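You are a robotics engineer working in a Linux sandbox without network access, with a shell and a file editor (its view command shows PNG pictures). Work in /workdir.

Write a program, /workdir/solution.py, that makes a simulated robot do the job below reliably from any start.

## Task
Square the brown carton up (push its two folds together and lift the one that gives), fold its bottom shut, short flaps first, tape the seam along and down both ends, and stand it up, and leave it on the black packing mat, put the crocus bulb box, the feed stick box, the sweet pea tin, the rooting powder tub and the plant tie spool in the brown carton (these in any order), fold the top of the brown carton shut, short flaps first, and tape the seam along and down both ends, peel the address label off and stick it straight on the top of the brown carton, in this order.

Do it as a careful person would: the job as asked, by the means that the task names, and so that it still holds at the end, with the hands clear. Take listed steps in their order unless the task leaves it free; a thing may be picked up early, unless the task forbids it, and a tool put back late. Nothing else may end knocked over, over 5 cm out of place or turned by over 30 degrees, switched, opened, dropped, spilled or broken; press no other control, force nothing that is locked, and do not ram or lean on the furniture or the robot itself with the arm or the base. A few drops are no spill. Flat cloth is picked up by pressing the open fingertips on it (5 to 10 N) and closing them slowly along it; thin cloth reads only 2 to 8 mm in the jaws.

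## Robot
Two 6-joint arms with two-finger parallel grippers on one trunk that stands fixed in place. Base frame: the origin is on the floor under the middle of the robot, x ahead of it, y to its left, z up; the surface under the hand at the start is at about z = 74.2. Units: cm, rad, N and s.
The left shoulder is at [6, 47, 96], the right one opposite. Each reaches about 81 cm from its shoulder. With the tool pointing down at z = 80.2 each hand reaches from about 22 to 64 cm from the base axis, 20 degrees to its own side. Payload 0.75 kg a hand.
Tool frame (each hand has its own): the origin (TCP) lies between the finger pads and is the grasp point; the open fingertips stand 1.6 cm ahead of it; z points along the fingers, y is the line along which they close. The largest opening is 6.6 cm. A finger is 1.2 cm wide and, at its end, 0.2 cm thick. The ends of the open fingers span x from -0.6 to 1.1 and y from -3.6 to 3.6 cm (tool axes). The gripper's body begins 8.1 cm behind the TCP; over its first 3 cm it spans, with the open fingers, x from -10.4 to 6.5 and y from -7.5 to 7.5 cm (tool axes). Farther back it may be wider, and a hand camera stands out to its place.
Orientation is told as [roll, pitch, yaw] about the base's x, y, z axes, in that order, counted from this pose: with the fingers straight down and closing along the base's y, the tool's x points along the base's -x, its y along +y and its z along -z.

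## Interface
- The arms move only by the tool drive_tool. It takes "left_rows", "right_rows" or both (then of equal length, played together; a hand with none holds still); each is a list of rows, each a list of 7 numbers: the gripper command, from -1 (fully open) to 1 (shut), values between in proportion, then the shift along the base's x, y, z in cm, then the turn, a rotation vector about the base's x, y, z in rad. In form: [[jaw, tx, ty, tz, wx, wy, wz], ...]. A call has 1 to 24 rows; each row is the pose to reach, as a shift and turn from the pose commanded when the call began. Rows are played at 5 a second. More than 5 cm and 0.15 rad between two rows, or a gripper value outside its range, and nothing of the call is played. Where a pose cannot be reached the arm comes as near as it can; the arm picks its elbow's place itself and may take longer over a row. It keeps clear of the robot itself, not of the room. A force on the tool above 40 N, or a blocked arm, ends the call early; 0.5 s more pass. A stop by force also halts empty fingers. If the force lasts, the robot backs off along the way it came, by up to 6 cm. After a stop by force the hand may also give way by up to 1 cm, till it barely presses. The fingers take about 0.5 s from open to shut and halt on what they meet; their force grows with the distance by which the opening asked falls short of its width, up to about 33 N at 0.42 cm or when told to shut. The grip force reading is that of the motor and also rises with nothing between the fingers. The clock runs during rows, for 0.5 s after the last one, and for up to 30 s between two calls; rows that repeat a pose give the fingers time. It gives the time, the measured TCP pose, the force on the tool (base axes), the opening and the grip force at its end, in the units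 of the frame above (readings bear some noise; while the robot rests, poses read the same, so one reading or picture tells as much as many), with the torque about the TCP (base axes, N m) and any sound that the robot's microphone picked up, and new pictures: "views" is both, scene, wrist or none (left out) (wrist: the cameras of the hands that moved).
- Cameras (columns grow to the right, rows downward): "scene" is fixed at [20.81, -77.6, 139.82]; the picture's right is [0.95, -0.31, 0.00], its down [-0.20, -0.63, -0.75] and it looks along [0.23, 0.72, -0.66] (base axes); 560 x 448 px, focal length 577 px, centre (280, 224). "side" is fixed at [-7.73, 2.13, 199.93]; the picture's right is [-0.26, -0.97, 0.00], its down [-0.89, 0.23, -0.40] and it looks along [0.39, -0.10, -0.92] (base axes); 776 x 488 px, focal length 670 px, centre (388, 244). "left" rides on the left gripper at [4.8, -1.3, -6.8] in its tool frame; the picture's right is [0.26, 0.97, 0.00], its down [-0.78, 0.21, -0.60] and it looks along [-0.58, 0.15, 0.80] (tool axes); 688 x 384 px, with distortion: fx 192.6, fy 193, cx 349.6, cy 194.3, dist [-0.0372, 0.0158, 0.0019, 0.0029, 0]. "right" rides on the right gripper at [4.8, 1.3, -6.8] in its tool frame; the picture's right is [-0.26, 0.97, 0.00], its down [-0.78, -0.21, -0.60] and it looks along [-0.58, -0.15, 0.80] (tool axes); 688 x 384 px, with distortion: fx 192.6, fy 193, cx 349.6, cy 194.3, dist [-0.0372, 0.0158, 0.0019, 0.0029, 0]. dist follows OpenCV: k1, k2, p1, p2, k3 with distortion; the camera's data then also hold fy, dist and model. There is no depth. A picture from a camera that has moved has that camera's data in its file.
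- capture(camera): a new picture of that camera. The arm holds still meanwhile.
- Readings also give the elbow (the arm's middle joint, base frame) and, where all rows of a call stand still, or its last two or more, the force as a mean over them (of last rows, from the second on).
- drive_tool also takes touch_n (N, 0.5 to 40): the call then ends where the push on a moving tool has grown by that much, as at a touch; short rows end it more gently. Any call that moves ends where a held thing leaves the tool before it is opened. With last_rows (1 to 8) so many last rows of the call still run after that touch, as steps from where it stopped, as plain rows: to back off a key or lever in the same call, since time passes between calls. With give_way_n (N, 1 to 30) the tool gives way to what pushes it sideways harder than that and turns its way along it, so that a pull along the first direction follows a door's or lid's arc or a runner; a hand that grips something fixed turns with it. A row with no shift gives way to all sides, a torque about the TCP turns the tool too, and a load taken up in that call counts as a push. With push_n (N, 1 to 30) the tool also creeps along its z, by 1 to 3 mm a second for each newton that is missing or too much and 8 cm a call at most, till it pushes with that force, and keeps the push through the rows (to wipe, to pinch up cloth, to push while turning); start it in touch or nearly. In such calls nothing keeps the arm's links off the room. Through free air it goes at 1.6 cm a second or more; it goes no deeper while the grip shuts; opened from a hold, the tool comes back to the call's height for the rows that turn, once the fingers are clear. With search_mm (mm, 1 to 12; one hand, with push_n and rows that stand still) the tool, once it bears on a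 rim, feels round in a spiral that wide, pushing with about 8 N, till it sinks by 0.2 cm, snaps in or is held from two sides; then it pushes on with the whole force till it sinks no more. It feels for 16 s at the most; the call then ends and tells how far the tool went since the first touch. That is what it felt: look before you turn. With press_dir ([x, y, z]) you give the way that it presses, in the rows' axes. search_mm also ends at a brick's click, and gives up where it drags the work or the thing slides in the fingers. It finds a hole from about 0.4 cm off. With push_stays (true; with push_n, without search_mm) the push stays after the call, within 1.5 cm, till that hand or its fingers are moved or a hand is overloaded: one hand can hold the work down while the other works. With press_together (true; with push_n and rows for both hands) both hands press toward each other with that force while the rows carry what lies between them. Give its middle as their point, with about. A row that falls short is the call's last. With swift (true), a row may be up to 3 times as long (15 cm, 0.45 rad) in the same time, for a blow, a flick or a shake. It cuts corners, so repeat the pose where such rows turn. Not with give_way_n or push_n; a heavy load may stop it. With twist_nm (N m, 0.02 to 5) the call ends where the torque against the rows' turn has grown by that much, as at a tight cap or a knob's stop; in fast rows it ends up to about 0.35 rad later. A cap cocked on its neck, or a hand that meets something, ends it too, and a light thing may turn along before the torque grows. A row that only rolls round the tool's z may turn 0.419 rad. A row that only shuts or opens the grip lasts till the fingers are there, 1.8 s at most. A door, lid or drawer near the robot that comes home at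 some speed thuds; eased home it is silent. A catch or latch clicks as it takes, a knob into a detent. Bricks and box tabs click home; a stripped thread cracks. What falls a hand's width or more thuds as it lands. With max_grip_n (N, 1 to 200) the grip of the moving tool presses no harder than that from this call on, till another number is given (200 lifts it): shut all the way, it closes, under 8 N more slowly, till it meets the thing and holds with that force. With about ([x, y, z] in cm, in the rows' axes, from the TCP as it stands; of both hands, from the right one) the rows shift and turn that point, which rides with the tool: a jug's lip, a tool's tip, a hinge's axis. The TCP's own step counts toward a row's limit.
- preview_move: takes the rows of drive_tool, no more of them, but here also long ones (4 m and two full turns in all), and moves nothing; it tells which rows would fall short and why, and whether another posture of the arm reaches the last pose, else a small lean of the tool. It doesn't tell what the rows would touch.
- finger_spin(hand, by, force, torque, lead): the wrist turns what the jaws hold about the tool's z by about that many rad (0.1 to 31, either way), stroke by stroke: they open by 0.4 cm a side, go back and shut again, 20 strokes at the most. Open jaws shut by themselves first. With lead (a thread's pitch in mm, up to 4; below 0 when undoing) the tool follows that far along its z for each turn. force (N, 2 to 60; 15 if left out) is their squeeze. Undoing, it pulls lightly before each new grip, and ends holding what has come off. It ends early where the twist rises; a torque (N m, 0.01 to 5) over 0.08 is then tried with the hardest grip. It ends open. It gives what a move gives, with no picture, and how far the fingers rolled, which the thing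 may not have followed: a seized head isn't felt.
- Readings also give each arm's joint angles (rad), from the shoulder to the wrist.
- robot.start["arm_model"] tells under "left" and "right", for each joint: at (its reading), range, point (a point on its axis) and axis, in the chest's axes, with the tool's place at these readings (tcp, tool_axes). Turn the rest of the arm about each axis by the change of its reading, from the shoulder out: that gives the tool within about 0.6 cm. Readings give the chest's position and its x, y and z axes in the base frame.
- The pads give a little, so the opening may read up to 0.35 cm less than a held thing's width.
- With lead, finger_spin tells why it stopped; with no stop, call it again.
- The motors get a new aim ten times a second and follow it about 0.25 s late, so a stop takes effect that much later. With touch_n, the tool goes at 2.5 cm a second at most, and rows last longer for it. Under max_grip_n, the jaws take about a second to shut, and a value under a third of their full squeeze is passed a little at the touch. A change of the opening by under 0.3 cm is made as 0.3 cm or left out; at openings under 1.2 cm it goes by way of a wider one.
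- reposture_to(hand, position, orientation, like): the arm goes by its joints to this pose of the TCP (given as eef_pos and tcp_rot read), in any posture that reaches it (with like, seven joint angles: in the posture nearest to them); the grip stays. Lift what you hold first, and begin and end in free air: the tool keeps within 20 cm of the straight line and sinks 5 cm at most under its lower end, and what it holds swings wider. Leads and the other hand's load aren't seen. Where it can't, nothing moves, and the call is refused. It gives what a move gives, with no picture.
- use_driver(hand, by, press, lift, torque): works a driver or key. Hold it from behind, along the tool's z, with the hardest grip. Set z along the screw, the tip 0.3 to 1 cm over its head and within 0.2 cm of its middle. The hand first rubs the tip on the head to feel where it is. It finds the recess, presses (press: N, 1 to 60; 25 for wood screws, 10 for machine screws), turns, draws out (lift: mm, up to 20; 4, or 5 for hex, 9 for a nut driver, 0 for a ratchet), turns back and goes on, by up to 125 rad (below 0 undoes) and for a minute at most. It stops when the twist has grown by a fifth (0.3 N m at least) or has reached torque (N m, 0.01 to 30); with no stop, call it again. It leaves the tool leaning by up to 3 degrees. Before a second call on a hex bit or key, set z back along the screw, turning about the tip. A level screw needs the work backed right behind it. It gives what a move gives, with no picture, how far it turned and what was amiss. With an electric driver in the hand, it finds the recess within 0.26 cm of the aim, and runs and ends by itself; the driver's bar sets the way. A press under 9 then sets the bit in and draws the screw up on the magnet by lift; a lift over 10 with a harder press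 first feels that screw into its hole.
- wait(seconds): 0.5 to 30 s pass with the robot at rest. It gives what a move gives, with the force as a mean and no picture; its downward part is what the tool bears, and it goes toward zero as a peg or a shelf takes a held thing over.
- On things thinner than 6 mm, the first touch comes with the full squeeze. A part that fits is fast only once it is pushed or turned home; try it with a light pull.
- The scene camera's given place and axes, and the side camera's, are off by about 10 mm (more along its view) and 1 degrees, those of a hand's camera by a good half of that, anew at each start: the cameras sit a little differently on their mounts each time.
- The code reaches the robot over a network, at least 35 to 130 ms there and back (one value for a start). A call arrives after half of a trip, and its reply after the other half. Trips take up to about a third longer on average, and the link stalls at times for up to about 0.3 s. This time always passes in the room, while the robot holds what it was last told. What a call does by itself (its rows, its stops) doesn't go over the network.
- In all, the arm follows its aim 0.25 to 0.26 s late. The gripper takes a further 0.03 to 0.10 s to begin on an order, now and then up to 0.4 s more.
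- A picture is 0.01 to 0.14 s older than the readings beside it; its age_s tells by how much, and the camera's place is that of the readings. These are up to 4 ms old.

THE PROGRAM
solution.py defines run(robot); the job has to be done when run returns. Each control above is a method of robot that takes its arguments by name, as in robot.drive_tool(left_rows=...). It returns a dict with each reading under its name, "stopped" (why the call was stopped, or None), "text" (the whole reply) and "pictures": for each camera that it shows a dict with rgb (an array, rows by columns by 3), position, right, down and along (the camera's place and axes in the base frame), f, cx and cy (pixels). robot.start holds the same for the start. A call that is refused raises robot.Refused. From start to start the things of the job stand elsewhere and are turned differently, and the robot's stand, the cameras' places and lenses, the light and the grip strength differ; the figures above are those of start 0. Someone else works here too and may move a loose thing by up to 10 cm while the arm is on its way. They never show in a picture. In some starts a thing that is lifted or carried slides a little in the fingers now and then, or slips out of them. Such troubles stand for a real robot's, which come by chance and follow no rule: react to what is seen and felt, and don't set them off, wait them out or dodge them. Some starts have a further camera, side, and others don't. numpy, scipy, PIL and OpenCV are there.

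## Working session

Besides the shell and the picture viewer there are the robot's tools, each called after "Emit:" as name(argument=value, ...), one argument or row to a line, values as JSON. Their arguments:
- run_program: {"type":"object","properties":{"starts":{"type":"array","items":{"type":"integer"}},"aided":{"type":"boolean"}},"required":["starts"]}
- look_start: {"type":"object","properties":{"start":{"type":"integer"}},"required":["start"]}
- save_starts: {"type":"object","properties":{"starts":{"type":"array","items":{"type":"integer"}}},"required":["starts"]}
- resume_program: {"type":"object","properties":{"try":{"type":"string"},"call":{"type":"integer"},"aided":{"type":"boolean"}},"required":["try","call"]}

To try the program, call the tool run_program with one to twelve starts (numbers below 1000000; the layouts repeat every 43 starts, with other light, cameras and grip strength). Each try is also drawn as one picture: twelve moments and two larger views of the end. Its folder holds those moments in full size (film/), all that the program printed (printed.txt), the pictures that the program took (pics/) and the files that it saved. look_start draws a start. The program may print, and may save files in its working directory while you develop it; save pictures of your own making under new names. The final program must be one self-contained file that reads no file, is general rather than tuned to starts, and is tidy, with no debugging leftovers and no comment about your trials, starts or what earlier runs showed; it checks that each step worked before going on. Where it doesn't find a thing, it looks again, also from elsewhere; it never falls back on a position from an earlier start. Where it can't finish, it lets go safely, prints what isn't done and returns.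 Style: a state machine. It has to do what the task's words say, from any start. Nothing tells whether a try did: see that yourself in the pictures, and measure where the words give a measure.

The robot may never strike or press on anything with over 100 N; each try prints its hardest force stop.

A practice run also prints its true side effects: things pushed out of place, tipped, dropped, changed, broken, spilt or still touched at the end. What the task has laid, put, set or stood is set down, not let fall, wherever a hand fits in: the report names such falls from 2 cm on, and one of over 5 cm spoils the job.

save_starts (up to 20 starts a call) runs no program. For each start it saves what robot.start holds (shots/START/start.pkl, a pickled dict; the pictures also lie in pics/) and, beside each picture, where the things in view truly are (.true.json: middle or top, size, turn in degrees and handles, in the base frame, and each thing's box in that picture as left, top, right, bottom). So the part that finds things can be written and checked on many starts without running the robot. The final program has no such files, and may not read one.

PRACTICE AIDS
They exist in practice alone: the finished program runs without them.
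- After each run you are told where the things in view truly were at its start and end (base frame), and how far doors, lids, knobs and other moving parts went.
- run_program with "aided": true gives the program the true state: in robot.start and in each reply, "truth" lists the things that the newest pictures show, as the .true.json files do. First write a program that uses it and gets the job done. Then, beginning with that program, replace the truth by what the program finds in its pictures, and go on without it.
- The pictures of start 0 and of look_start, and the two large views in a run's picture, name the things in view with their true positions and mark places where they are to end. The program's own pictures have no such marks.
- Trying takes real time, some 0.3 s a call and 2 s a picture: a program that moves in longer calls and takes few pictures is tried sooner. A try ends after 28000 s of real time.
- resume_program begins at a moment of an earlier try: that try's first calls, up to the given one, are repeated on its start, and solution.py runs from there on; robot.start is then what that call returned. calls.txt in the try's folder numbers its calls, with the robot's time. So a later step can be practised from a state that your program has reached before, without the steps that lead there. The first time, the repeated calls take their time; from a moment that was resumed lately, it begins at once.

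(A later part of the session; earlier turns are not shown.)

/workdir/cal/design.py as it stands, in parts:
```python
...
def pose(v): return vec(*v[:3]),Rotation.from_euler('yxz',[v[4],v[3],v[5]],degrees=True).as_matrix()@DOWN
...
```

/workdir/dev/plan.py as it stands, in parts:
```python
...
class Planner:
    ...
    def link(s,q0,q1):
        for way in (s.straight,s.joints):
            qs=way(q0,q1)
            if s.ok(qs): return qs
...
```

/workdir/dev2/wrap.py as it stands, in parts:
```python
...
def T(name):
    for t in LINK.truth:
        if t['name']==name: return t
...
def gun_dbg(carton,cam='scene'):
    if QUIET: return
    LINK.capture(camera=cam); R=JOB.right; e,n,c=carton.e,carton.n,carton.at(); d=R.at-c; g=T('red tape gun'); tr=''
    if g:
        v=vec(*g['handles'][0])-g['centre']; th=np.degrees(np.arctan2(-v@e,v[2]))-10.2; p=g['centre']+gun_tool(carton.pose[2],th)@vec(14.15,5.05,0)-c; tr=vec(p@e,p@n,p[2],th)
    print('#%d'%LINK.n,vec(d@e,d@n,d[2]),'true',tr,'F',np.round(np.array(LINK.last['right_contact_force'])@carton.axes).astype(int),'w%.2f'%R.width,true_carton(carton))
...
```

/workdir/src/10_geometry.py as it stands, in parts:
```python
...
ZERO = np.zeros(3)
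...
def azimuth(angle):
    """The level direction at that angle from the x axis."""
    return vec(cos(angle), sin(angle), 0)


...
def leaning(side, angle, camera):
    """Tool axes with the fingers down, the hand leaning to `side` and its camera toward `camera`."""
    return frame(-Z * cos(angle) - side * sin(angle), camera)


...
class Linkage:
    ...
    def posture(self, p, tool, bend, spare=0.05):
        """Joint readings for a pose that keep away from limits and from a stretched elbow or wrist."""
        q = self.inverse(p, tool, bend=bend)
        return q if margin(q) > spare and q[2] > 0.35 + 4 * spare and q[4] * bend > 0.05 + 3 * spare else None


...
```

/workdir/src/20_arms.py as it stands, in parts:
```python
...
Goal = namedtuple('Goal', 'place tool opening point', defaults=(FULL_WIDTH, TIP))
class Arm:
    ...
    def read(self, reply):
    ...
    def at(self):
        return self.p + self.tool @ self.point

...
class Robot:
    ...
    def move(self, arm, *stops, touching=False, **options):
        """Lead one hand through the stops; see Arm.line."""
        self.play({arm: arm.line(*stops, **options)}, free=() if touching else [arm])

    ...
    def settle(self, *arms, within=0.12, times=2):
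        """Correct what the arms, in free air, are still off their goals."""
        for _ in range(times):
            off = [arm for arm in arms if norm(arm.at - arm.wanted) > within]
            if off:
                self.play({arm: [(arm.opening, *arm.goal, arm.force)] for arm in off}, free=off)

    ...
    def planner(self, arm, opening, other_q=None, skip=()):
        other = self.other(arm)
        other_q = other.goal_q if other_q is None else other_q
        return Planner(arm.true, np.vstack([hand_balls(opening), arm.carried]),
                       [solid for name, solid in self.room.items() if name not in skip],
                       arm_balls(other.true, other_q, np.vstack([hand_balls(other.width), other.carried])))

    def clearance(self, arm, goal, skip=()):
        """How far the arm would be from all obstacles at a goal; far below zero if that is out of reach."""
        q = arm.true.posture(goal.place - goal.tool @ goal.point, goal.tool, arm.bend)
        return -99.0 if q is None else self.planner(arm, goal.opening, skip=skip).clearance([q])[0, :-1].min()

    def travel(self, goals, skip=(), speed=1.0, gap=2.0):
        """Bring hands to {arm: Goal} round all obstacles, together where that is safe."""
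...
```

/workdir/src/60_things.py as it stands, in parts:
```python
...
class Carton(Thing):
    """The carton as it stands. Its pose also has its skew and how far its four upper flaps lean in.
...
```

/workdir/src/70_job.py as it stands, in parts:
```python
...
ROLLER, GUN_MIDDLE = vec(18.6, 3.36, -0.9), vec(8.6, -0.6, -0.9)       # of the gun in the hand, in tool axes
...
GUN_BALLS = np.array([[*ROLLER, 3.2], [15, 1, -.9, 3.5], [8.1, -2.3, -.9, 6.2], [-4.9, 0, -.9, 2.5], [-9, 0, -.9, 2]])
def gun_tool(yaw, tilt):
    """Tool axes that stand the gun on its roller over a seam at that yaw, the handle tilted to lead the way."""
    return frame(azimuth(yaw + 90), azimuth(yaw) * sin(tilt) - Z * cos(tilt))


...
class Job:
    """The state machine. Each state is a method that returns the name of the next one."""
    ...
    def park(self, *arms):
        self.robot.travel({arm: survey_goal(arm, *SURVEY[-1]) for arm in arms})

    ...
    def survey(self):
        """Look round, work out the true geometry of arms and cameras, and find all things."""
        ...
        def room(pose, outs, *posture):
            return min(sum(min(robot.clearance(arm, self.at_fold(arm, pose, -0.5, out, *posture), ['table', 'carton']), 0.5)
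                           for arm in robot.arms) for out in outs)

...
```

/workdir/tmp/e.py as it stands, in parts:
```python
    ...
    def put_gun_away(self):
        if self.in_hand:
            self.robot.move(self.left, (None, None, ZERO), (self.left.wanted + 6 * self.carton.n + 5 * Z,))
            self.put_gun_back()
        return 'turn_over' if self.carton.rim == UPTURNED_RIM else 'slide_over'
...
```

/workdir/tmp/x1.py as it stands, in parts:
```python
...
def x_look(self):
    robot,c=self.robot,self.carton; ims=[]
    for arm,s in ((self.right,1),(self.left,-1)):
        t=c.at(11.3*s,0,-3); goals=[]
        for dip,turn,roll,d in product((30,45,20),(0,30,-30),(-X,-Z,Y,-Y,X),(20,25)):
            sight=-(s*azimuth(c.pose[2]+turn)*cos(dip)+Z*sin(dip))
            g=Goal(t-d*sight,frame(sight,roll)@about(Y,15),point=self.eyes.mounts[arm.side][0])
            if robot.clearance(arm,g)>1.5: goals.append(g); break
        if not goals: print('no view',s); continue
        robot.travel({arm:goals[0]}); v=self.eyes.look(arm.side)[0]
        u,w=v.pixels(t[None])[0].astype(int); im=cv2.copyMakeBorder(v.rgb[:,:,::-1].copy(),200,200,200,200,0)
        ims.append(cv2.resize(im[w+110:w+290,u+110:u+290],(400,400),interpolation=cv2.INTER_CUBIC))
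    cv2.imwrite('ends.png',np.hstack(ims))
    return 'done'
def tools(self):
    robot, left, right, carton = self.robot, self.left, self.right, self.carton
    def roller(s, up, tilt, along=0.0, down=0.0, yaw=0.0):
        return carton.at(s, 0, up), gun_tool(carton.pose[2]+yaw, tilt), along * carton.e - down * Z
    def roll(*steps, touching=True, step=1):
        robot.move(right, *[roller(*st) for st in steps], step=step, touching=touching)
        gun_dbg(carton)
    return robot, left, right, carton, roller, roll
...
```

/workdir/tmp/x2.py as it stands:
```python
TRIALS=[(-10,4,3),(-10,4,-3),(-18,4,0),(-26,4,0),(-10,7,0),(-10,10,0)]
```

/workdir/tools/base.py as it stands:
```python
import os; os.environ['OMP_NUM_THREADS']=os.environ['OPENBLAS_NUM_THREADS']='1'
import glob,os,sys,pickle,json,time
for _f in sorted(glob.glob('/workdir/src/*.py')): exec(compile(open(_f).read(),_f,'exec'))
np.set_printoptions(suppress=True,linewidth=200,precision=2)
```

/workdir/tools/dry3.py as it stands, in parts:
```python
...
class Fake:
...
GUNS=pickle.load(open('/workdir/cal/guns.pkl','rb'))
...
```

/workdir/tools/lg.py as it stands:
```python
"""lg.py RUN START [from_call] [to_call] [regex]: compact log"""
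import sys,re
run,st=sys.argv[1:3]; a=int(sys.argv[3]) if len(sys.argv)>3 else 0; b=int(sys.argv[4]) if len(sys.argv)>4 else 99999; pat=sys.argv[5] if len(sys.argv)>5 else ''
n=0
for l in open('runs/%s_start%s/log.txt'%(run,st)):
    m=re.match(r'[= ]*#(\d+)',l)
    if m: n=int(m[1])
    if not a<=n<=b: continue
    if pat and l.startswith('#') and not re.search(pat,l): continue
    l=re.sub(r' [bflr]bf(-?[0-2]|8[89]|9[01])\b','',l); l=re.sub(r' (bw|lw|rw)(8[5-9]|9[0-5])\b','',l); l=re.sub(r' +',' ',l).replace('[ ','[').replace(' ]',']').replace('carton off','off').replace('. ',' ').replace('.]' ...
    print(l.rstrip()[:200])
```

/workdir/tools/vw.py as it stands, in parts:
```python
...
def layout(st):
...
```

Emit:
resume_program(
  try="107_start81",
  call=167,
  aided=true,
)

```text
start 81: the program ran to its end; ended at 331 s after 46 calls; force stops 0; side effects: sw carton back bottom is still touched; sw carton front bottom is still touched; sw gun is still touched; picture: runs/108_start81/film.png
truly, at the start (base frame, cm): brown carton middle [38.5, 0.5, 74.4], turned -90.0 degrees; black packing mat top [38.5, -7.0, 74.2], turned 90.0 degrees; crocus bulb box middle [42.2, 19.1, 76.1], turned 167.0 degrees; brown carton inside top [34.0, 0.5, 82.0], turned -90.0 degrees; feed stick box middle [40.1, 32.0, 75.2], turned 94.0 degrees; sweet pea tin middle [56.8, 1.0, 75.2], turned -118.0 degrees; rooting powder tub middle [51.4, 30.5, 76.0], turned -148.0 degrees; plant tie spool middle [54.8, 9.7, 76.2], turned -179.0 degrees; address label middle [61.5, -17.0, 81.5], turned -90.0 degrees; hanging planter middle [57.0, 41.0, 121.1], turned 90.0 degrees; brown carton back bottom flap middle [29.6, -14.5, 75.3], turned to 0.0 degrees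 (shut 90.0, open 0.0); brown carton back wall middle [38.5, -14.5, 75.3], turned to 178.0 degrees (shut 90.0, open 0.0); brown carton left wall middle [38.5, 4.0, 75.0], turned to 2.0 degrees (shut 90.0, open 0.0); brown carton left top flap middle [47.0, 4.0, 75.0], turned to 0.0 degrees (shut 90.0, open 0.0); brown carton front bottom flap middle [29.6, 0.5, 74.4], turned to 0.0 degrees (shut 90.0, open 0.0); brown carton left bottom flap middle [30.0, 4.0, 75.0], turned to 0.0 degrees (shut 90.0, open 0.0)
truly, at the end (base frame, cm): brown carton middle [41.1, -7.8, 86.8], turned 139.0 degrees; crocus bulb box middle [42.3, 19.3, 76.1], turned 166.0 degrees; brown carton inside top [36.1, -13.6, 91.3], turned 139.0 degrees; feed stick box middle [40.1, 32.0, 75.2], turned 94.0 degrees; sweet pea tin middle [29.6, 27.4, 75.1], turned -39.0 degrees; rooting powder tub middle [51.4, 30.5, 76.0], turned -148.0 degrees; plant tie spool middle [54.8, 9.7, 76.2], turned -179.0 degrees; address label middle [61.5, -17.0, 81.5], turned -90.0 degrees; brown carton right bottom flap middle [30.9, -8.9, 91.3], turned to 92.4 degrees (shut 90.0, open 0.0); brown carton right wall middle [27.9, -6.5, 86.8], turned to 92.4 degrees (shut 90.0, open 0.0); brown carton front bottom flap middle [38.6, -10.7, 91.9], turned to 89.5 degrees (shut 90.0, open 0.0); red tape gun middle [53.3, -28.6, 103.1], turned 95.0 degrees; brown carton back bottom flap middle [34.1, -16.9, 91.9], turned to 90.4 degrees (shut 90.0, open 0.0); brown carton back wall middle [31.6, -19.8, 86.8], turned to 87.6 degrees (shut 90.0, open 0.0); brown carton left bottom flap middle [41.8, -18.8, 91.4], turned to 91.8 degrees (shut 90.0, open 0.0); brown carton right top flap middle [27.9, -6.5, 78.3], turned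 to -0.0 degrees (shut 90.0, open 0.0)
truly, parts that move: brown carton back bottom flap turns from 90 (shut) to 0 (open) degrees: 0 at the start, -1.4 to 90.4 on the way, 90.4 at the end; brown carton back wall turns from 90 (shut) to 0 (open) degrees: 178 at the start, 87.6 to 178 on the way, 87.6 at the end; brown carton left wall turns from 90 (shut) to 0 (open) degrees: 2 at the start, 2 to 92.4 on the way, 92.4 at the end; brown carton left top flap turns from 90 (shut) to 0 (open) degrees: 0 at the start, 0 to 0 on the way, 0 at the end; brown carton front bottom flap turns from 90 (shut) to 0 (open) degrees: 0 at the start, 0 to 90.4 on the way, 89.5 at the end; brown carton left bottom flap turns from 90 (shut) to 0 (open) degrees: 0 at the start, 0 to 91.9 on the way, 91.8 at the end; brown carton right bottom flap turns from 90 (shut) to 0 (open) degrees: 94.5 at the start, 92.4 to 94.5 on the way, 92.4 at the end; brown carton right wall turns from 90 (shut) to 0 (open) degrees: 87.4 at the start, 87.4 to 92.4 on the way, 92.4 at the end
08:59:56 trial -10 4 3
 trial -10 4 -3
 trial -18 4 0
 trial -26 4 0
 trial -10 7 0
 trial -10 10 0
 end #213 t331 real 28
```

```bash
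cd /workdir; python3 tools/lg.py 108 81 | cut -c1-110 | tail -32
```

```text
== #167 t292 r0 x_start
trial -10 4 3
#173 [11.9 -0.2 -5.7] true [12 -0.1 -6.5 -10.6] F [8 5 -7] w2.08 off [-0.9 -0.6 1.3]
#175 [11.7 -0.1 -0.8] true [12 0 -1.7 -10.6] F [3 0 -10] w2.08 off [-0.9 -0.6 1.3]
trial -10 4 -3
#180 [11.7 0.1 -5.7] true [12.2 -0.7 -6.7 -9.3] F [7 6 -6] w2.08 off [-0.9 -0.6 1.3]
#182 [11.4 0.2 -0.7] true [11.9 -0.5 -1.7 -9.7] F [3 1 -9] w2.08 off [-0.9 -0.6 1.3]
trial -18 4 0
#186 [11.7 0 -5.7] true [11.9 -0.2 -6.8 -18.1] F [8 5 -9] w2.08 off [-0.9 -0.6 1.3]
#188 [11.5 0 -0.7] true [11.9 -0.2 -1.9 -17.7] F [3 0 -10] w2.08 off [-0.9 -0.6 1.3]
trial -26 4 0
#194 [11.8 0 -5.1] true [11.9 -0.2 -6.3 -25.1] F [9 6 -8] w2.08 off [-0.9 -0.6 1.3]
#196 [11.7 0 -0.4] true [11.8 -0.1 -1.5 -25.2] F [2 0 -10] w2.08 off [-0.9 -0.6 1.3]
trial -10 7 0
#202 [10.9 0 -5.3] true [12 0 -6.7 -8.7] F [9 6 -8] w2.13 off [-0.9 -0.6 1.3]
#204 [10.4 0.1 -0.4] true [11.9 0.1 -2.1 -8.3] F [3 -1 -10] w2.16 off [-1 -0.7 1.3]
trial -10 10 0
#210 [9.7 0.1 -5.1] true [11.9 0.4 -7.2 -6.8] F [9 6 -7] w2.26 off [-1 -0.7 1.3]
#212 [9.3 0.3 -0.2] true [11.8 0.6 -2.6 -6.4] F [4 0 -10] w2.29 off [-1 -0.7 1.3]
end #213 t331 real 28
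```

```bash
cd /workdir; echo "TRIALS=[(-34,4,0),(-42,4,0),(-50,4,0),(-58,4,0),(-66,4,0),(-75,4,0)]" > tmp/x2.py; ./mk -r 107_start81 x_tape FIRST=x_start ARMS=r tmp/x1.py tmp/x2.py
```

```text
107_start81 167; 
```

Emit:
resume_program(
  try="107_start81",
  call=167,
  aided=true,
)

```text
start 81: the program ran to its end; ended at 316 s after 28 calls; force stops 0; side effects: sw carton back bottom is still touched; sw carton front bottom is still touched; sw gun is still touched; picture: runs/109_start81/film.png
truly, at the start (base frame, cm): brown carton middle [38.5, 0.5, 74.4], turned -90.0 degrees; black packing mat top [38.5, -7.0, 74.2], turned 90.0 degrees; crocus bulb box middle [42.2, 19.1, 76.1], turned 167.0 degrees; brown carton inside top [34.0, 0.5, 82.0], turned -90.0 degrees; feed stick box middle [40.1, 32.0, 75.2], turned 94.0 degrees; sweet pea tin middle [56.8, 1.0, 75.2], turned -118.0 degrees; rooting powder tub middle [51.4, 30.5, 76.0], turned -148.0 degrees; plant tie spool middle [54.8, 9.7, 76.2], turned -179.0 degrees; address label middle [61.5, -17.0, 81.5], turned -90.0 degrees; hanging planter middle [57.0, 41.0, 121.1], turned 90.0 degrees; brown carton back bottom flap middle [29.6, -14.5, 75.3], turned to 0.0 degrees (shut 90.0, open 0.0); brown carton back wall middle [38.5, -14.5, 75.3], turned to 178.0 degrees (shut 90.0, open 0.0); brown carton left wall middle [38.5, 4.0, 75.0], turned to 2.0 degrees (shut 90.0, open 0.0); brown carton left top flap middle [47.0, 4.0, 75.0], turned to 0.0 degrees (shut 90.0, open 0.0); brown carton front bottom flap middle [29.6, 0.5, 74.4], turned to 0.0 degrees (shut 90.0, open 0.0); brown carton left bottom flap middle [30.0, 4.0, 75.0], turned to 0.0 degrees (shut 90.0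, open 0.0)
truly, at the end (base frame, cm): brown carton middle [41.1, -7.8, 86.8], turned 139.0 degrees; crocus bulb box middle [42.3, 19.3, 76.1], turned 166.0 degrees; brown carton inside top [36.1, -13.6, 91.3], turned 139.0 degrees; feed stick box middle [40.1, 32.0, 75.2], turned 94.0 degrees; sweet pea tin middle [29.6, 27.4, 75.1], turned -39.0 degrees; rooting powder tub middle [51.4, 30.5, 76.0], turned -148.0 degrees; plant tie spool middle [54.8, 9.7, 76.2], turned -179.0 degrees; address label middle [61.5, -17.0, 81.5], turned -90.0 degrees; brown carton right bottom flap middle [30.9, -8.9, 91.3], turned to 92.5 degrees (shut 90.0, open 0.0); brown carton right wall middle [27.9, -6.5, 86.8], turned to 92.4 degrees (shut 90.0, open 0.0); red tape gun middle [56.5, -32.0, 92.9], turned 136.0 degrees; brown carton front bottom flap middle [38.6, -10.7, 91.9], turned to 89.4 degrees (shut 90.0, open 0.0); brown carton back bottom flap middle [34.0, -17.0, 91.9], turned to 90.4 degrees (shut 90.0, open 0.0); brown carton back wall middle [31.5, -19.8, 86.8], turned to 87.6 degrees (shut 90.0, open 0.0); brown carton left bottom flap middle [41.8, -18.8, 91.4], turned to 91.8 degrees (shut 90.0, open 0.0); brown carton right top flap middle [27.9, -6.5, 78.3], turned to -0.0 degrees (shut 90.0, open 0.0)
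truly, parts that move: brown carton back bottom flap turns from 90 (shut) to 0 (open) degrees: 0 at the start, 0 to 90.4 on the way, 90.4 at the end; brown carton back wall turns from 90 (shut) to 0 (open) degrees: 178 at the start, 87.6 to 178 on the way, 87.6 at the end; brown carton left wall turns from 90 (shut) to 0 (open) degrees: 2 at the start, 2 to 2 on the way, 2 at the end; brown carton left top flap turns from 90 (shut) to 0 (open) degrees: 0 at the start, 0 to 0 on the way, 0 at the end; brown carton front bottom flap turns from 90 (shut) to 0 (open) degrees: 0 at the start, 0 to 89.4 on the way, 89.4 at the end; brown carton left bottom flap turns from 90 (shut) to 0 (open) degrees: 0 at the start, 0 to 91.8 on the way, 91.8 at the end; brown carton right bottom flap turns from 90 (shut) to 0 (open) degrees: 92.5 at the start, 92.5 to 92.5 on the way, 92.5 at the end; brown carton right wall turns from 90 (shut) to 0 (open) degrees: 92.4 at the start, 92.4 to 92.4 on the way, 92.4 at the end
09:01:29 trial -34 4 0
 trial -42 4 0
 trial -50 4 0
 trial -58 4 0
 end #195 t316 real 22
```

```bash
cd /workdir; python3 tools/lg.py 109 81 | cut -c1-110 | tail -32
```

```text
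== #167 t292 r0 x_start
trial -34 4 0
#173 [12.2 -0.2 -5.7] true [12 -0.5 -6.6 -33.9] F [10 5 -8] w2.08 off [-0.9 -0.6 1.3]
#175 [12 -0.1 -0.8] true [12.2 -0.4 -2.1 -32.4] F [3 0 -10] w2.08 off [-0.9 -0.6 1.3]
trial -42 4 0
#179 [12 0 -5.9] true [12 -0.4 -7.2 -40.6] F [9 5 -10] w2.08 off [-0.9 -0.6 1.3]
#181 [12 0 -0.9] true [12.1 -0.3 -2.3 -40.2] F [2 0 -9] w2.08 off [-0.9 -0.6 1.3]
trial -50 4 0
#185 [12.1 0 -5.8] true [11.9 -0.3 -7.2 -48.5] F [10 6 -10] w2.08 off [-0.9 -0.6 1.3]
#187 [12 -0.1 -0.9] true [11.9 -0.3 -2.4 -47.9] F [2 0 -10] w2.11 off [-1 -0.7 1.3]
trial -58 4 0
#193 [12.3 -0.2 -5.9] true [12 -0.6 -7.5 -55.2] F [11 4 -9] w2.11 off [-1 -0.7 1.3]
 #194 heard rip
#195 [12.3 -0.2 -1.2] true [12 -0.6 -2.8 -55.2] F [4 -1 -9] w2.11 off [-1 -0.7 1.3]
end #195 t316 real 22
```

```bash
cd /workdir; cat tools/reachmap.py | head -50; grep -n "def layout" -A22 tools/vw.py | head -40; grep -n "STAND" src/*.py | head -3; sed -n '/^class Linkage/,/^def margin/p' src/10_geometry.py | grep -n "RANGE\|LIMIT" ; grep -n "RANGE\|LIMIT" src/10_geometry.py | head -4
```

```text
import sys
_a=sys.argv[1:]; sys.argv=['x','99999']
src=open('/workdir/tools/dry3.py').read(); exec(src[:src.index('for st in [int(a)')])
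import copy,traceback
st,rim=int(_a[0]),float(_a[1])
LAY=layout(st); LAY['tape gun']=GUNS[st]; link=Fake(st); job=link.job=Job(link); job.eyes.mounts.pop('side'); state='survey'; job.survey(); job.park(job.left,job.right); link.start=None
for g in job.goods: del job.robot.room[g.name]
print('mat',job.mat.pose,'gun',job.gun.pose); base=job; state='seal'; why={}
for yaw in [float(a) for a in _a[2].split(',')]:
    print('yaw',yaw,'y from -22 to 0')
    for x in (35,37,39,41,43):
        row=''
        for y in range(-22,1,2):
            job=copy.deepcopy(base); L=job.robot.link; L.low={}
            job.carton=Carton(rim,(x,y,yaw,0,90,90,*([0,0] if rim>90 else [SPLAYED]*2))); job.note(job.carton)
            try:
                job.seal(); low=[k for k,v in L.low.items() if v<0]; key=','.join(low)
            except Failed as e: key='%s %s'%(str(e)[:9],[f.lineno for f in traceback.extract_tb(e.__traceback__) if '/7' in f.filename][1:2])
            row+=' '+('.' if not key else why.setdefault(key,'abcdefghijklmnopqrstuvwxyzABCDEFGHIJKLMNOP'[len(why)]))
        print(x,row,flush=True)
print({v:k for k,v in why.items()})
42:def layout(st):
43-    T=truth_of(st); m=T['black packing mat']['top']; o=dict(mat=vec(m[0],m[1],0))
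44-    if 'brown carton' in T: c=T['brown carton']; yaw=wrap(c['yaw']+90,180); p=vec(*c['centre'])-7.5*azimuth(yaw+90)
45-    else:
46-        c=T.get('brown carton left wall'); k=11
47-        if not c: c=T['brown carton back wall']; k=-7.5
48-        yaw=wrap(heading(c['axis']),180); p=vec(*c['centre'])-k*azimuth(yaw+90)
49-    o['carton']=vec(p[0],p[1],yaw)
50-    for g in goods():
51-        t=T.get(g.name)
52-        if t: o[g.name]=vec(*t['centre'][:2],wrap(t['yaw'],180) if g.period else 0)
53-    l=T.get('address label')
54-    if l: o['label']=vec(*l['centre'][:2],wrap(l['yaw']+90,180))
55-    return o
src/40_cameras.py:4:STAND = Solid((0, 0, 76), (41, 120, 12))
src/40_cameras.py:56:        self.cover(hidden, STAND.corners())
src/70_job.py:44:    return dict(table=Solid((60, 0, TABLE_Z - 10), (200, 300, 20.2)), stand=STAND, pole=Solid((-8, 0, 120), (10, 10, 90)),
104:JOINT_RANGE = np.array([[-3.054, 3.054], [-1.815, 1.222], [0.035, 3.107],
167:    return -1.0 if q is None else min((q - JOINT_RANGE[:, 0]).min(), (JOINT_RANGE[:, 1] - q).min())
```

```bash
cd /workdir; python3 - <<'E'
import json,glob,numpy as np
seen={}
for d in glob.glob('shots/*'):
    s=int(d.split('/')[-1]); T={}
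    for f in glob.glob(d+'/pics/*.true.json'):
        j=json.load(open(f)); j=j if isinstance(j,list) else j.get('things',j)
        for t in j: T[t['name']]=t
    if 'black packing mat' in T and 'address label' in T:
        m=T['black packing mat']; m=m.get('top') or m.get('centre'); l=T['address label']; g=T.get('red tape gun')
        seen[s%43]=(m[0],m[1],l['centre'][0]-m[0],l['centre'][1]-m[1],l['yaw']+90)
for k,v in sorted(seen.items(),key=lambda kv:(kv[1][0],kv[1][1])): print(k,'%.1f %.0f: %.0f %.0f %.0f'%v,end=' | ')
E
```

```text
6 38.5 -22: 23 -10 0 | 19 38.5 -22: 23 -10 0 | 0 38.5 -22: 23 -10 0 | 35 38.5 -17: 23 -10 0 | 10 38.5 -17: 23 -10 0 | 4 38.5 -17: 19 -11 4 | 39 38.5 -12: 23 -10 0 | 23 38.5 -12: 27 -12 -4 | 5 38.5 -12: 21 -12 -9 | 29 38.5 -12: 23 -10 0 | 24 38.5 -12: 23 -10 4 | 37 38.5 -12: 20 -12 0 | 34 38.5 -12: 23 -10 0 | 3 38.5 -7: 27 -12 -11 | 33 38.5 -7: 20 -10 -6 | 26 38.5 -7: 23 -12 0 | 21 38.5 -7: 23 -10 0 | 11 38.5 -7: 26 -14 3 | 38 38.5 -7: 23 -10 0 | 17 43.5 -22: 23 -10 0 | 22 43.5 -22: 25 -10 -7 | 27 43.5 -17: 21 -11 -12 | 2 43.5 -17: 25 -12 11 | 14 43.5 -17: 23 -10 0 | 7 43.5 -17: 23 -11 1 | 20 43.5 -17: 24 -10 3 | 18 43.5 -17: 26 -14 -1 | 12 43.5 -17: 20 -10 0 | 28 43.5 -17: 23 -10 0 | 36 43.5 -12: 22 -12 11 | 15 43.5 -12: 21 -11 -16 | 32 43.5 -12: 23 -10 0 | 1 43.5 -12: 23 -10 0 | 8 43.5 -7: 23 -10 0 | 9 43.5 -7: 23 -10 0 | 30 43.5 -7: 26 -16 9 | 31 43.5 -7: 23 -10 0 | 16 43.5 -7: 20 -12 -11 | 13 43.5 -2: 26 -14 8 | 
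```

```bash
cd /workdir; cat > tools/gunmap.py <<'E'
import sys
_a=sys.argv[1:]; sys.argv=['x','99999']
src=open('/workdir/tools/dry3.py').read(); exec(src[:src.index('for st in [int(a)')])
st,rim=int(_a[0]),float(_a[1])
LAY=layout(st); LAY['tape gun']=GUNS[st]; link=Fake(st); job=link.job=Job(link); job.eyes.mounts.pop('side'); state='survey'; job.survey(); job.park(job.left,job.right); link.start=None
for g in job.goods: del job.robot.room[g.name]
R=job.robot; r=job.right; del R.room['carton'],R.room['tape gun']; r.carried=GUN_BALLS
def cl(c,s,up,tilt,skip=('table',)):
    tool=gun_tool(c.pose[2],tilt); q=r.true.posture(c.at(s,0,up)-tool@ROLLER,tool,-1,spare=0.012)
    if q is None: return -99,None
    return R.planner(r,2.1,skip=skip).clearance([q])[0,:-1].min(),q
for yaw in [float(a) for a in _a[2].split(',')]:
    print('yaw',yaw,'y from -22 to 0: start clearance at -60 / greatest far tilt')
    for x in (33,35,37,39,41):
        row=''
        for y in range(-22,1,3):
            c=Carton(rim,(x,y,yaw,0,90,90,90,90))
            a=min(cl(c,13.5,-3.5,-60)[0],cl(c,13,2,-40)[0])
            far=max([t for t in range(50,82,2) if min(cl(c,-12.5,-4.5,t)[0],cl(c,-13.3,0,t)[0])>0.5] or [0])
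            row+=' %3.0f/%2d'%(a,far)
        print(x,row,flush=True)
E
python3 tools/gunmap.py 0 84.6 -20,-45,-55,-65,-75
```

```text
yaw -20.0 y from -22 to 0: start clearance at -60 / greatest far tilt
33   -7/ 0  -7/ 0  -5/ 0  -2/ 0  -2/ 0  -2/ 0   0/ 0   1/ 0
35   -7/ 0  -7/ 0  -5/ 0  -2/ 0  -2/ 0  -2/ 0  -0/ 0  -0/ 0
37   -7/52  -7/52  -5/52  -2/52  -2/52  -2/52  -2/52  -2/52
39   -7/66  -7/66  -5/66  -2/66  -3/66 -99/66 -99/66 -99/66
41  -99/66 -99/66 -99/66 -99/66 -99/66 -99/66 -99/66 -99/66
yaw -45.0 y from -22 to 0: start clearance at -60 / greatest far tilt
33   -1/ 0  -2/ 0  -2/ 0  -2/ 0  -2/ 0  -2/ 0  -0/ 0   2/ 0
35   -3/66  -4/66  -4/66  -4/66  -4/64  -4/64  -2/64   0/66
37   -5/66  -6/66  -6/66  -6/66  -6/66  -5/66  -3/66  -0/66
39   -5/66  -7/66  -7/66  -7/66  -7/66  -6/66  -3/66  -2/66
41   -5/66  -7/66  -7/66  -7/66  -7/66  -6/66  -3/66  -2/66
yaw -55.0 y from -22 to 0: start clearance at -60 / greatest far tilt
33    3/66   2/64   2/62   2/62   2/62   2/62   2/66   3/66
35    1/66  -0/66  -0/66  -0/66  -0/66  -0/66  -0/66   1/66
37   -0/66  -2/66  -2/66  -2/66  -2/66  -2/66  -2/66  -1/66
39   -1/66  -4/66  -4/66  -4/66  -4/66  -4/66  -4/66  -2/66
41   -2/66  -5/66  -6/66  -6/66  -6/66  -6/66  -6/66  -3/66
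yaw -65.0 y from -22 to 0: start clearance at -60 / greatest far tilt
33    6/66   6/66   6/66   6/66   6/66   6/66   6/58   6/ 0
35    6/66   4/66   4/66   4/66   4/66   4/66   4/58   4/ 0
37    4/66   2/66   2/66   2/66   2/66   2/66   2/58   2/ 0
39    3/66   1/66  -0/66  -0/66  -0/66  -0/66  -0/56  -0/ 0
41    1/66  -1/66  -2/66  -2/66  -2/66  -2/66  -2/56  -2/ 0
yaw -75.0 y from -22 to 0: start clearance at -60 / greatest far tilt
33    2/66   2/66   2/66   2/66   2/62   2/50   2/ 0   2/ 0
35    3/66   3/66   3/66   3/66   3/62   3/50   3/ 0   3/ 0
37    5/66   5/66   5/66   5/66   5/60   5/50   5/ 0   5/ 0
39    6/72   5/72   4/72   4/72   4/60   4/ 0   4/ 0   4/ 0
41    5/80   3/80   2/80   2/70   2/60   2/ 0   2/ 0   2/ 0
```

```bash
cd /workdir; cat tools/ed.py; cat >> tmp/x1.py <<'E'
def x_new(self):
    robot, left, right, carton, roller, roll = tools(self)
    robot.sounds=''
    robot.travel({right: Goal(*roller(15, -2.7, -61)[:2], 0, ROLLER)})
    robot.settle(right); gun_dbg(carton)
    roll((12.8,-2.7,-61),(12.7,-2.7,-61,-4))
    roll((12.7,1.6,-61,-4))
    roll((12.5,3.8,-50,-2,-1))
    roll((11.5,3.7,-35,-1,-1),(9.2,3.2,-25,-1,-1))
    roll((8.2,1.9,-20,0,3),(7.3,1.8,-15,0,8),(2.5,1.8,-5,0,8))
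    robot.move(left, (None, None, ZERO), (left.wanted + 3 * Z - carton.e,))
    side, hold = azimuth(carton.pose[2] + 125), carton.at(1, 4, 0.55)
    robot.travel({left: Goal(hold + 10 * (side + Z), leaning(side, 58, -Z), 0)})
    roll((-3.5, 1.8, 10, 0, 8), (-9.5, 1.8, 45, 0, 8))
    robot.move(left, (hold + 1.5 * Z,))
    robot.move(left, (hold, None, -16 * Z), touching=True)
    roll((-11.6, 1.7, 56, 0, 5), (-13.1, 1, 61, 0, 2), (-13.5, -0.3, FAR), (-13.1, -1, FAR))
    roll((-12.7, -1.3, FAR, FF))
    roll((-12.7, -5, FAR, FF))
    for up, tilt in ((-5.2, 56), (-5.4, 49), (-5.8, 44), (-6.2, 39)):
        roll((-12.5, up, tilt, 4))
    roll((-15.5, -6.4, 35), (-18, -6.4, 29), (-18, 5, 23), touching=False)
    self.put_gun_away()
    return 'x_look'
E
echo "FAR,FF=64,3" > tmp/x2.py; ./mk -r 107_start81 x_tape FIRST=x_new ARMS=r tmp/x1.py tmp/x2.py
```

```text
def edit(f):
    global s,fn
    fn='/workdir/'+f; s=open(fn).read()
def rep(a,b,count=1):
    global s
    assert s.count(a)==count,(s.count(a),a)
    s=s.replace(a,b); open(fn,'w').write(s)
def cut(a,b,new):
    "replace from a up to (not including) b"
    global s
    assert s.count(a)==1,(s.count(a),a)
    i=s.index(a); j=s.index(b,i+len(a)) if b else len(s)
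    s=s[:i]+new+s[j:]; open(fn,'w').write(s)
107_start81 167; 
```

Emit:
resume_program(
  try="107_start81",
  call=167,
  aided=true,
)

```text
start 81: the program ran to its end; ended at 379 s after 51 calls; force stops 0; side effects: none; picture: runs/110_start81/film.png
truly, at the start (base frame, cm): brown carton middle [38.5, 0.5, 74.4], turned -90.0 degrees; black packing mat top [38.5, -7.0, 74.2], turned 90.0 degrees; crocus bulb box middle [42.2, 19.1, 76.1], turned 167.0 degrees; brown carton inside top [34.0, 0.5, 82.0], turned -90.0 degrees; feed stick box middle [40.1, 32.0, 75.2], turned 94.0 degrees; sweet pea tin middle [56.8, 1.0, 75.2], turned -118.0 degrees; rooting powder tub middle [51.4, 30.5, 76.0], turned -148.0 degrees; plant tie spool middle [54.8, 9.7, 76.2], turned -179.0 degrees; address label middle [61.5, -17.0, 81.5], turned -90.0 degrees; hanging planter middle [57.0, 41.0, 121.1], turned 90.0 degrees; brown carton back bottom flap middle [29.6, -14.5, 75.3], turned to 0.0 degrees (shut 90.0, open 0.0); brown carton back wall middle [38.5, -14.5, 75.3], turned to 178.0 degrees (shut 90.0, open 0.0); brown carton left wall middle [38.5, 4.0, 75.0], turned to 2.0 degrees (shut 90.0, open 0.0); brown carton left top flap middle [47.0, 4.0, 75.0], turned to 0.0 degrees (shut 90.0, open 0.0); brown carton front bottom flap middle [29.6, 0.5, 74.4], turned to 0.0 degrees (shut 90.0, open 0.0); brown carton left bottom flap middle [30.0, 4.0, 75.0], turned to 0.0 degrees (shut 90.0, open 0.0)
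truly, at the end (base frame, cm): brown carton middle [41.2, -7.8, 86.8], turned 139.0 degrees; crocus bulb box middle [42.3, 19.3, 76.1], turned 166.0 degrees; brown carton inside top [36.1, -13.6, 91.3], turned 139.0 degrees; feed stick box middle [40.1, 32.0, 75.2], turned 94.0 degrees; sweet pea tin middle [29.6, 27.4, 75.1], turned -39.0 degrees; rooting powder tub middle [51.4, 30.5, 76.0], turned -148.0 degrees; plant tie spool middle [54.8, 9.7, 76.2], turned -179.0 degrees; address label middle [61.5, -17.0, 81.5], turned -90.0 degrees; brown carton right wall middle [27.9, -6.5, 86.8], turned to 92.4 degrees (shut 90.0, open 0.0); brown carton left wall middle [44.8, -21.2, 86.8], turned to 92.4 degrees (shut 90.0, open 0.0); brown carton right bottom flap middle [30.9, -8.9, 91.4], turned to 92.4 degrees (shut 90.0, open 0.0); brown carton left bottom flap middle [41.8, -18.8, 91.4], turned to 91.6 degrees (shut 90.0, open 0.0); red tape gun middle [43.3, -36.3, 76.9], turned 4.0 degrees; brown carton left top flap middle [44.8, -21.2, 78.4], turned to 0.0 degrees (shut 90.0, open 0.0); brown carton right top flap middle [27.9, -6.5, 78.4], turned to -0.0 degrees (shut 90.0, open 0.0); brown carton front bottom flap middle [38.7, -10.7, 91.9], turned to 90.3 degrees (shut 90.0, open 0.0)
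truly, parts that move: brown carton back bottom flap turns from 90 (shut) to 0 (open) degrees: 0 at the start, 0 to 90.4 on the way, 90.2 at the end; brown carton back wall turns from 90 (shut) to 0 (open) degrees: 178 at the start, 87.6 to 178 on the way, 87.6 at the end; brown carton left wall turns from 90 (shut) to 0 (open) degrees: 2 at the start, 2 to 92.4 on the way, 92.4 at the end; brown carton left top flap turns from 90 (shut) to 0 (open) degrees: 0 at the start, 0 to 0 on the way, 0 at the end; brown carton front bottom flap turns from 90 (shut) to 0 (open) degrees: 0 at the start, 0 to 90.3 on the way, 90.3 at the end; brown carton left bottom flap turns from 90 (shut) to 0 (open) degrees: 0 at the start, 0 to 91.8 on the way, 91.6 at the end; brown carton right bottom flap turns from 90 (shut) to 0 (open) degrees: 92.5 at the start, 92.4 to 92.5 on the way, 92.4 at the end; brown carton right wall turns from 90 (shut) to 0 (open) degrees: 92.4 at the start, 92.4 to 92.4 on the way, 92.4 at the end
09:05:30 end #218 t379 real 57
```

```bash
cd /workdir; python3 tools/lg.py 110 81 | cut -c1-90 | tail -32
```

```text
== #167 t292 r0 x_new
#170 [14.9 0 -2.7] true [14.3 -0.5 -3.4 -60.2] F [-7 -4 -1] w2.05 off [-0.9 -0.6 1.3]
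 #171 heard rip
#172 [12.6 0 -3.1] true [12 -0.7 -4.1 -61] F [10 4 -9] w2.08 off [-0.9 -0.6 1.3]
 #173 heard rip
#174 [12.5 -0.1 1.1] true [11.9 -0.5 0.1 -60.5] F [4 -1 -10] w2.08 off [-0.9 -0.6 1.3]
 #175 heard rip
#176 [11.7 0.1 3.8] true [11.4 -0.2 2.8 -50.4] F [8 6 -7] w2.08 off [-0.9 -0.6 1.3]
#178 [8.5 0.1 3] true [8.7 -0.4 1.9 -24.4] F [5 6 -6] w2.08 off [-0.9 -0.6 1.3]
 #179 heard rrrip
#180 [3 0 1.9] true [2.5 -0.8 1.5 -5.5] F [4 4 6] w2.08 off [-0.9 -0.6 1.3]
 #183 heard rrrrip
#185 [-9.9 -0.1 1.1] true [-8.7 -0.7 1.6 46.7] F [5 -5 3] w2.11 off [-0.9 -0.6 1.3]
#189 [-13.2 -0.1 -1.1] true [-13 -0.9 -1 64] F [-3 1 0] w2.05 off [-1 -0.4 1.3]
#191 [-12.6 -0.1 -1.3] true [-13.1 -1 -2.3 60.7] F [-4 1 -1] w2.13 off [-1 -0.4 1.3]
#193 [-12.4 -0.1 -4.8] true [-12.9 -1.1 -5.8 61.4] F [-4 1 1] w2.13 off [-1 -0.4 1.3]
#195 [-11.7 -0.1 -5.4] true [-13.1 -1 -7 51.9] F [-8 5 -8] w2.24 off [-1 -0.4 1.3]
#197 [-11.6 -0.2 -5.5] true [-13 -1.2 -6.9 45.6] F [-8 5 -7] w2.21 off [-1 -0.4 1.3]
#199 [-12.1 0 -5.6] true [-13.6 -1.3 -6.9 40.4] F [-10 5 -6] w2.21 off [-1 -0.4 1.3]
 #200 heard snap
#201 [-12.6 0.1 -5.7] true [-14.2 -1.4 -6.9 35.4] F [-11 4 -3] w2.21 off [-1 -0.4 1.3]
#203 [-17.9 0 4.4] true [-19.6 -1 3.7 17.5] F [-1 0 -9] w2.21 off [-1 -0.4 1.3]
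== #213 t366 r51 x_look
end #218 t379 real 57
```

View /workdir/runs/110_start81/ends.png

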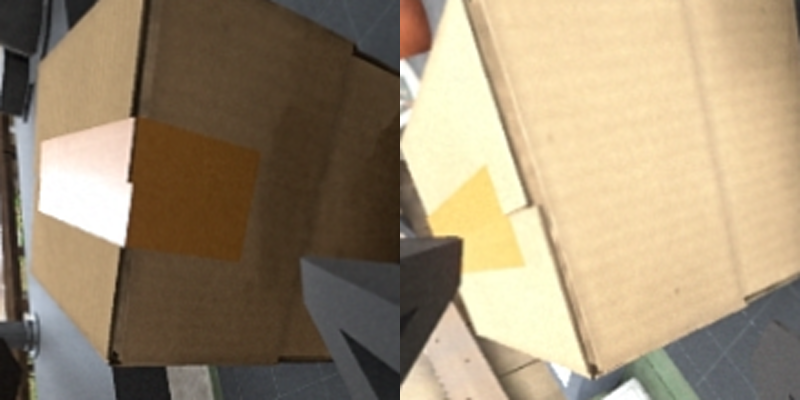

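```bash
cd /workdir; cat >> tmp/x1.py <<'E'
def x_a(self):
    robot, left, right, carton, roller, roll = tools(self)
    robot.travel({right: Goal(*roller(15, -2.7, -61)[:2], 0, ROLLER)})
    robot.settle(right)
    roll((12.8,-2.7,-61),(12.7,-2.7,-61,-4),(12.7,1.6,-61,-4))
    roll((12.5,3.8,-50,-2,-1),(11.5,3.7,-35,-1,-1),(9.2,3.2,-25,-1,-1))
    roll((8.2,1.9,-20,0,3),(7.3,1.8,-15,0,8),(2.5,1.8,-5,0,8))
    robot.move(left, (None, None, ZERO), (left.wanted + 3 * Z - carton.e,))
    side, hold = azimuth(carton.pose[2] + 125), carton.at(1, 4, 0.55)
    robot.travel({left: Goal(hold + 10 * (side + Z), leaning(side, 58, -Z), 0)})
    roll((-3.5, 1.8, 10, 0, 8), (-9.5, 1.7, 25, 0, 8))
    robot.move(left, (hold + 1.5 * Z,))
    robot.move(left, (hold, None, -16 * Z), touching=True)
    return 'x_b'
def x_b(self):
    robot, left, right, carton, roller, roll = tools(self)
    for st in STEPS: roll(st)
    roll((-15.5, -6.4, 35), (-18, -6.4, 29), (-18, 5, 23), touching=False)
    robot.move(right,roller(-12,12,0),roller(10,12,0))
    robot.move(left, (None, None, ZERO), (left.wanted + 6 * carton.n + 5 * Z,))
    return 'x_look'
E
sed -i 's/    for arm,s in ((self.right,1),(self.left,-1)):/    for arm,s in ((self.right,1),(self.left,-1))[bool(self.in_hand):]:/' tmp/x1.py
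echo "STEPS=[(-12.3,1.4,30,0,6),(-12.9,1.0,45,3.5,4),(-12.8,0.3,60,5,1),(-12.6,-0.5,64,5),(-12.6,-2.5,64,5),(-12.6,-4.6,64,5),(-12.5,-5.2,56,4),(-12.5,-5.4,49,4),(-12.5,-5.8,44,4),(-12.5,-6.2,39,4)]" > tmp/x2.py; ./mk -r 107_start81 x_tape FIRST=x_a ARMS=r tmp/x1.py tmp/x2.py
```

```text
107_start81 167; 
```

Emit:
resume_program(
  try="107_start81",
  call=167,
  aided=true,
)

```text
start 81: the program ran to its end; ended at 353 s after 41 calls; force stops 0; side effects: sw gun is still touched; picture: runs/111_start81/film.png
truly, at the start (base frame, cm): brown carton middle [38.5, 0.5, 74.4], turned -90.0 degrees; black packing mat top [38.5, -7.0, 74.2], turned 90.0 degrees; crocus bulb box middle [42.2, 19.1, 76.1], turned 167.0 degrees; brown carton inside top [34.0, 0.5, 82.0], turned -90.0 degrees; feed stick box middle [40.1, 32.0, 75.2], turned 94.0 degrees; sweet pea tin middle [56.8, 1.0, 75.2], turned -118.0 degrees; rooting powder tub middle [51.4, 30.5, 76.0], turned -148.0 degrees; plant tie spool middle [54.8, 9.7, 76.2], turned -179.0 degrees; address label middle [61.5, -17.0, 81.5], turned -90.0 degrees; hanging planter middle [57.0, 41.0, 121.1], turned 90.0 degrees; brown carton back bottom flap middle [29.6, -14.5, 75.3], turned to 0.0 degrees (shut 90.0, open 0.0); brown carton back wall middle [38.5, -14.5, 75.3], turned to 178.0 degrees (shut 90.0, open 0.0); brown carton left wall middle [38.5, 4.0, 75.0], turned to 2.0 degrees (shut 90.0, open 0.0); brown carton left top flap middle [47.0, 4.0, 75.0], turned to 0.0 degrees (shut 90.0, open 0.0); brown carton front bottom flap middle [29.6, 0.5, 74.4], turned to 0.0 degrees (shut 90.0, open 0.0); brown carton left bottom flap middle [30.0, 4.0, 75.0], turned to 0.0 degrees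 (shut 90.0, open 0.0)
truly, at the end (base frame, cm): brown carton middle [41.2, -7.8, 86.8], turned 139.0 degrees; crocus bulb box middle [42.3, 19.3, 76.1], turned 166.0 degrees; brown carton inside top [36.2, -13.6, 91.3], turned 139.0 degrees; feed stick box middle [40.1, 32.0, 75.2], turned 94.0 degrees; sweet pea tin middle [29.6, 27.4, 75.1], turned -39.0 degrees; rooting powder tub middle [51.4, 30.5, 76.0], turned -148.0 degrees; plant tie spool middle [54.8, 9.7, 76.2], turned -179.0 degrees; address label middle [61.5, -17.0, 81.5], turned -90.0 degrees; red tape gun middle [48.1, -24.3, 116.7], turned 52.0 degrees; brown carton right wall middle [27.9, -6.5, 86.8], turned to 92.4 degrees (shut 90.0, open 0.0); brown carton right bottom flap middle [30.9, -8.8, 91.4], turned to 92.4 degrees (shut 90.0, open 0.0); brown carton right top flap middle [28.0, -6.5, 78.4], turned to -0.0 degrees (shut 90.0, open 0.0); brown carton front bottom flap middle [38.7, -10.7, 91.9], turned to 90.4 degrees (shut 90.0, open 0.0); brown carton back bottom flap middle [34.1, -16.9, 91.9], turned to 90.2 degrees (shut 90.0, open 0.0); brown carton back wall middle [31.6, -19.8, 86.8], turned to 87.6 degrees (shut 90.0, open 0.0); brown carton front top flap middle [41.1, -7.9, 78.0], turned to 2.1 degrees (shut 90.0, open 0.0)
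truly, parts that move: brown carton back bottom flap turns from 90 (shut) to 0 (open) degrees: 0 at the start, 0 to 90.4 on the way, 90.2 at the end; brown carton back wall turns from 90 (shut) to 0 (open) degrees: 178 at the start, 87.6 to 178 on the way, 87.6 at the end; brown carton left wall turns from 90 (shut) to 0 (open) degrees: 2 at the start, 2 to 92.4 on the way, 92.4 at the end; brown carton left top flap turns from 90 (shut) to 0 (open) degrees: 0 at the start, 0 to 0 on the way, 0 at the end; brown carton front bottom flap turns from 90 (shut) to 0 (open) degrees: 0 at the start, 0 to 90.4 on the way, 90.4 at the end; brown carton left bottom flap turns from 90 (shut) to 0 (open) degrees: 0 at the start, 0 to 91.8 on the way, 91.6 at the end; brown carton right bottom flap turns from 90 (shut) to 0 (open) degrees: 92.5 at the start, 92.4 to 92.5 on the way, 92.4 at the end; brown carton right wall turns from 90 (shut) to 0 (open) degrees: 92.4 at the start, 92.4 to 92.4 on the way, 92.4 at the end
09:08:06 end #208 t353 real 42
```

```bash
cd /workdir; python3 tools/lg.py 111 81 | cut -c1-75 | tail -28
```

```text
== #167 t292 r0 x_a
 #170 heard rip
#171 [12.4 0 1.5] true [11.8 -0.5 0.6 -61.2] F [2 -1 -7] w2.08 off [-0.9 -0
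#173 [8.4 0.1 3] true [8.6 -0.4 2 -24.8] F [6 5 -6] w2.08 off [-0.9 -0.6 1.
 #174 heard rrrip
#175 [3 -0.1 2] true [2.5 -0.8 1.5 -5.5] F [3 3 5] w2.08 off [-0.9 -0.6 1.3
 #178 heard rrrip
#179 [-9.6 0.1 1.8] true [-9 -0.6 1.5 25.7] F [4 -4 4] w2.08 off [-0.9 -0.6
== #181 t320 r19 x_b
 #182 heard rip
#183 [-12.3 0.2 1.6] true [-11.6 -0.5 1.5 31.3] F [4 -4 2] w2.08 off [-0.9 
#185 [-11.8 0.1 1.3] true [-11.1 -0.5 1.5 48] F [5 -4 2] w2.08 off [-0.9 -0
#187 [-11.1 0.1 1] true [-10.4 -0.2 1.6 64.6] F [5 -4 1] w2.08 off [-0.9 -0
#189 [-10.8 0.3 1] true [-10.3 -0.2 1.5 68.9] F [4 -4 2] w2.08 off [-0.9 -0
 #190 heard rip
#191 [-10.7 0.4 -0.6] true [-9.4 -0.3 1.6 75.5] F [-1 1 5] w2.24 off [-0.9 
#193 [-10.7 0.4 -2.5] true [-8.6 -0.3 1.5 82.2] F [-3 2 6] w2.47 off [-0.9 
 #194 heard rip
#195 [-10.7 0.6 -3.4] true [-7.4 -0.3 1.5 78.6] F [-6 4 1] w2.63 off [-0.9 
 #196 heard rip
#197 [-10.5 0.7 -3.4] true [-6.3 -0.3 1.5 73.7] F [-6 4 2] w2.70 off [-0.9 
#199 [-10.3 0.7 -3.6] true [-5.4 -0.4 1.6 71.4] F [-6 3 4] w2.78 off [-0.9 
#201 [-10.3 0.9 -3.7] true [-4.6 -0.4 1.6 68.8] F [-5 5 7] w2.89 off [-0.9 
 #202 heard rrip
#203 [-17.9 -0.1 4.4] true [-19.5 -0.5 2.9 17.8] F [-1 -1 -9] w2.24 off [-0
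 #204 heard snap
== #205 t346 r37 x_look
end #208 t353 real 42
```

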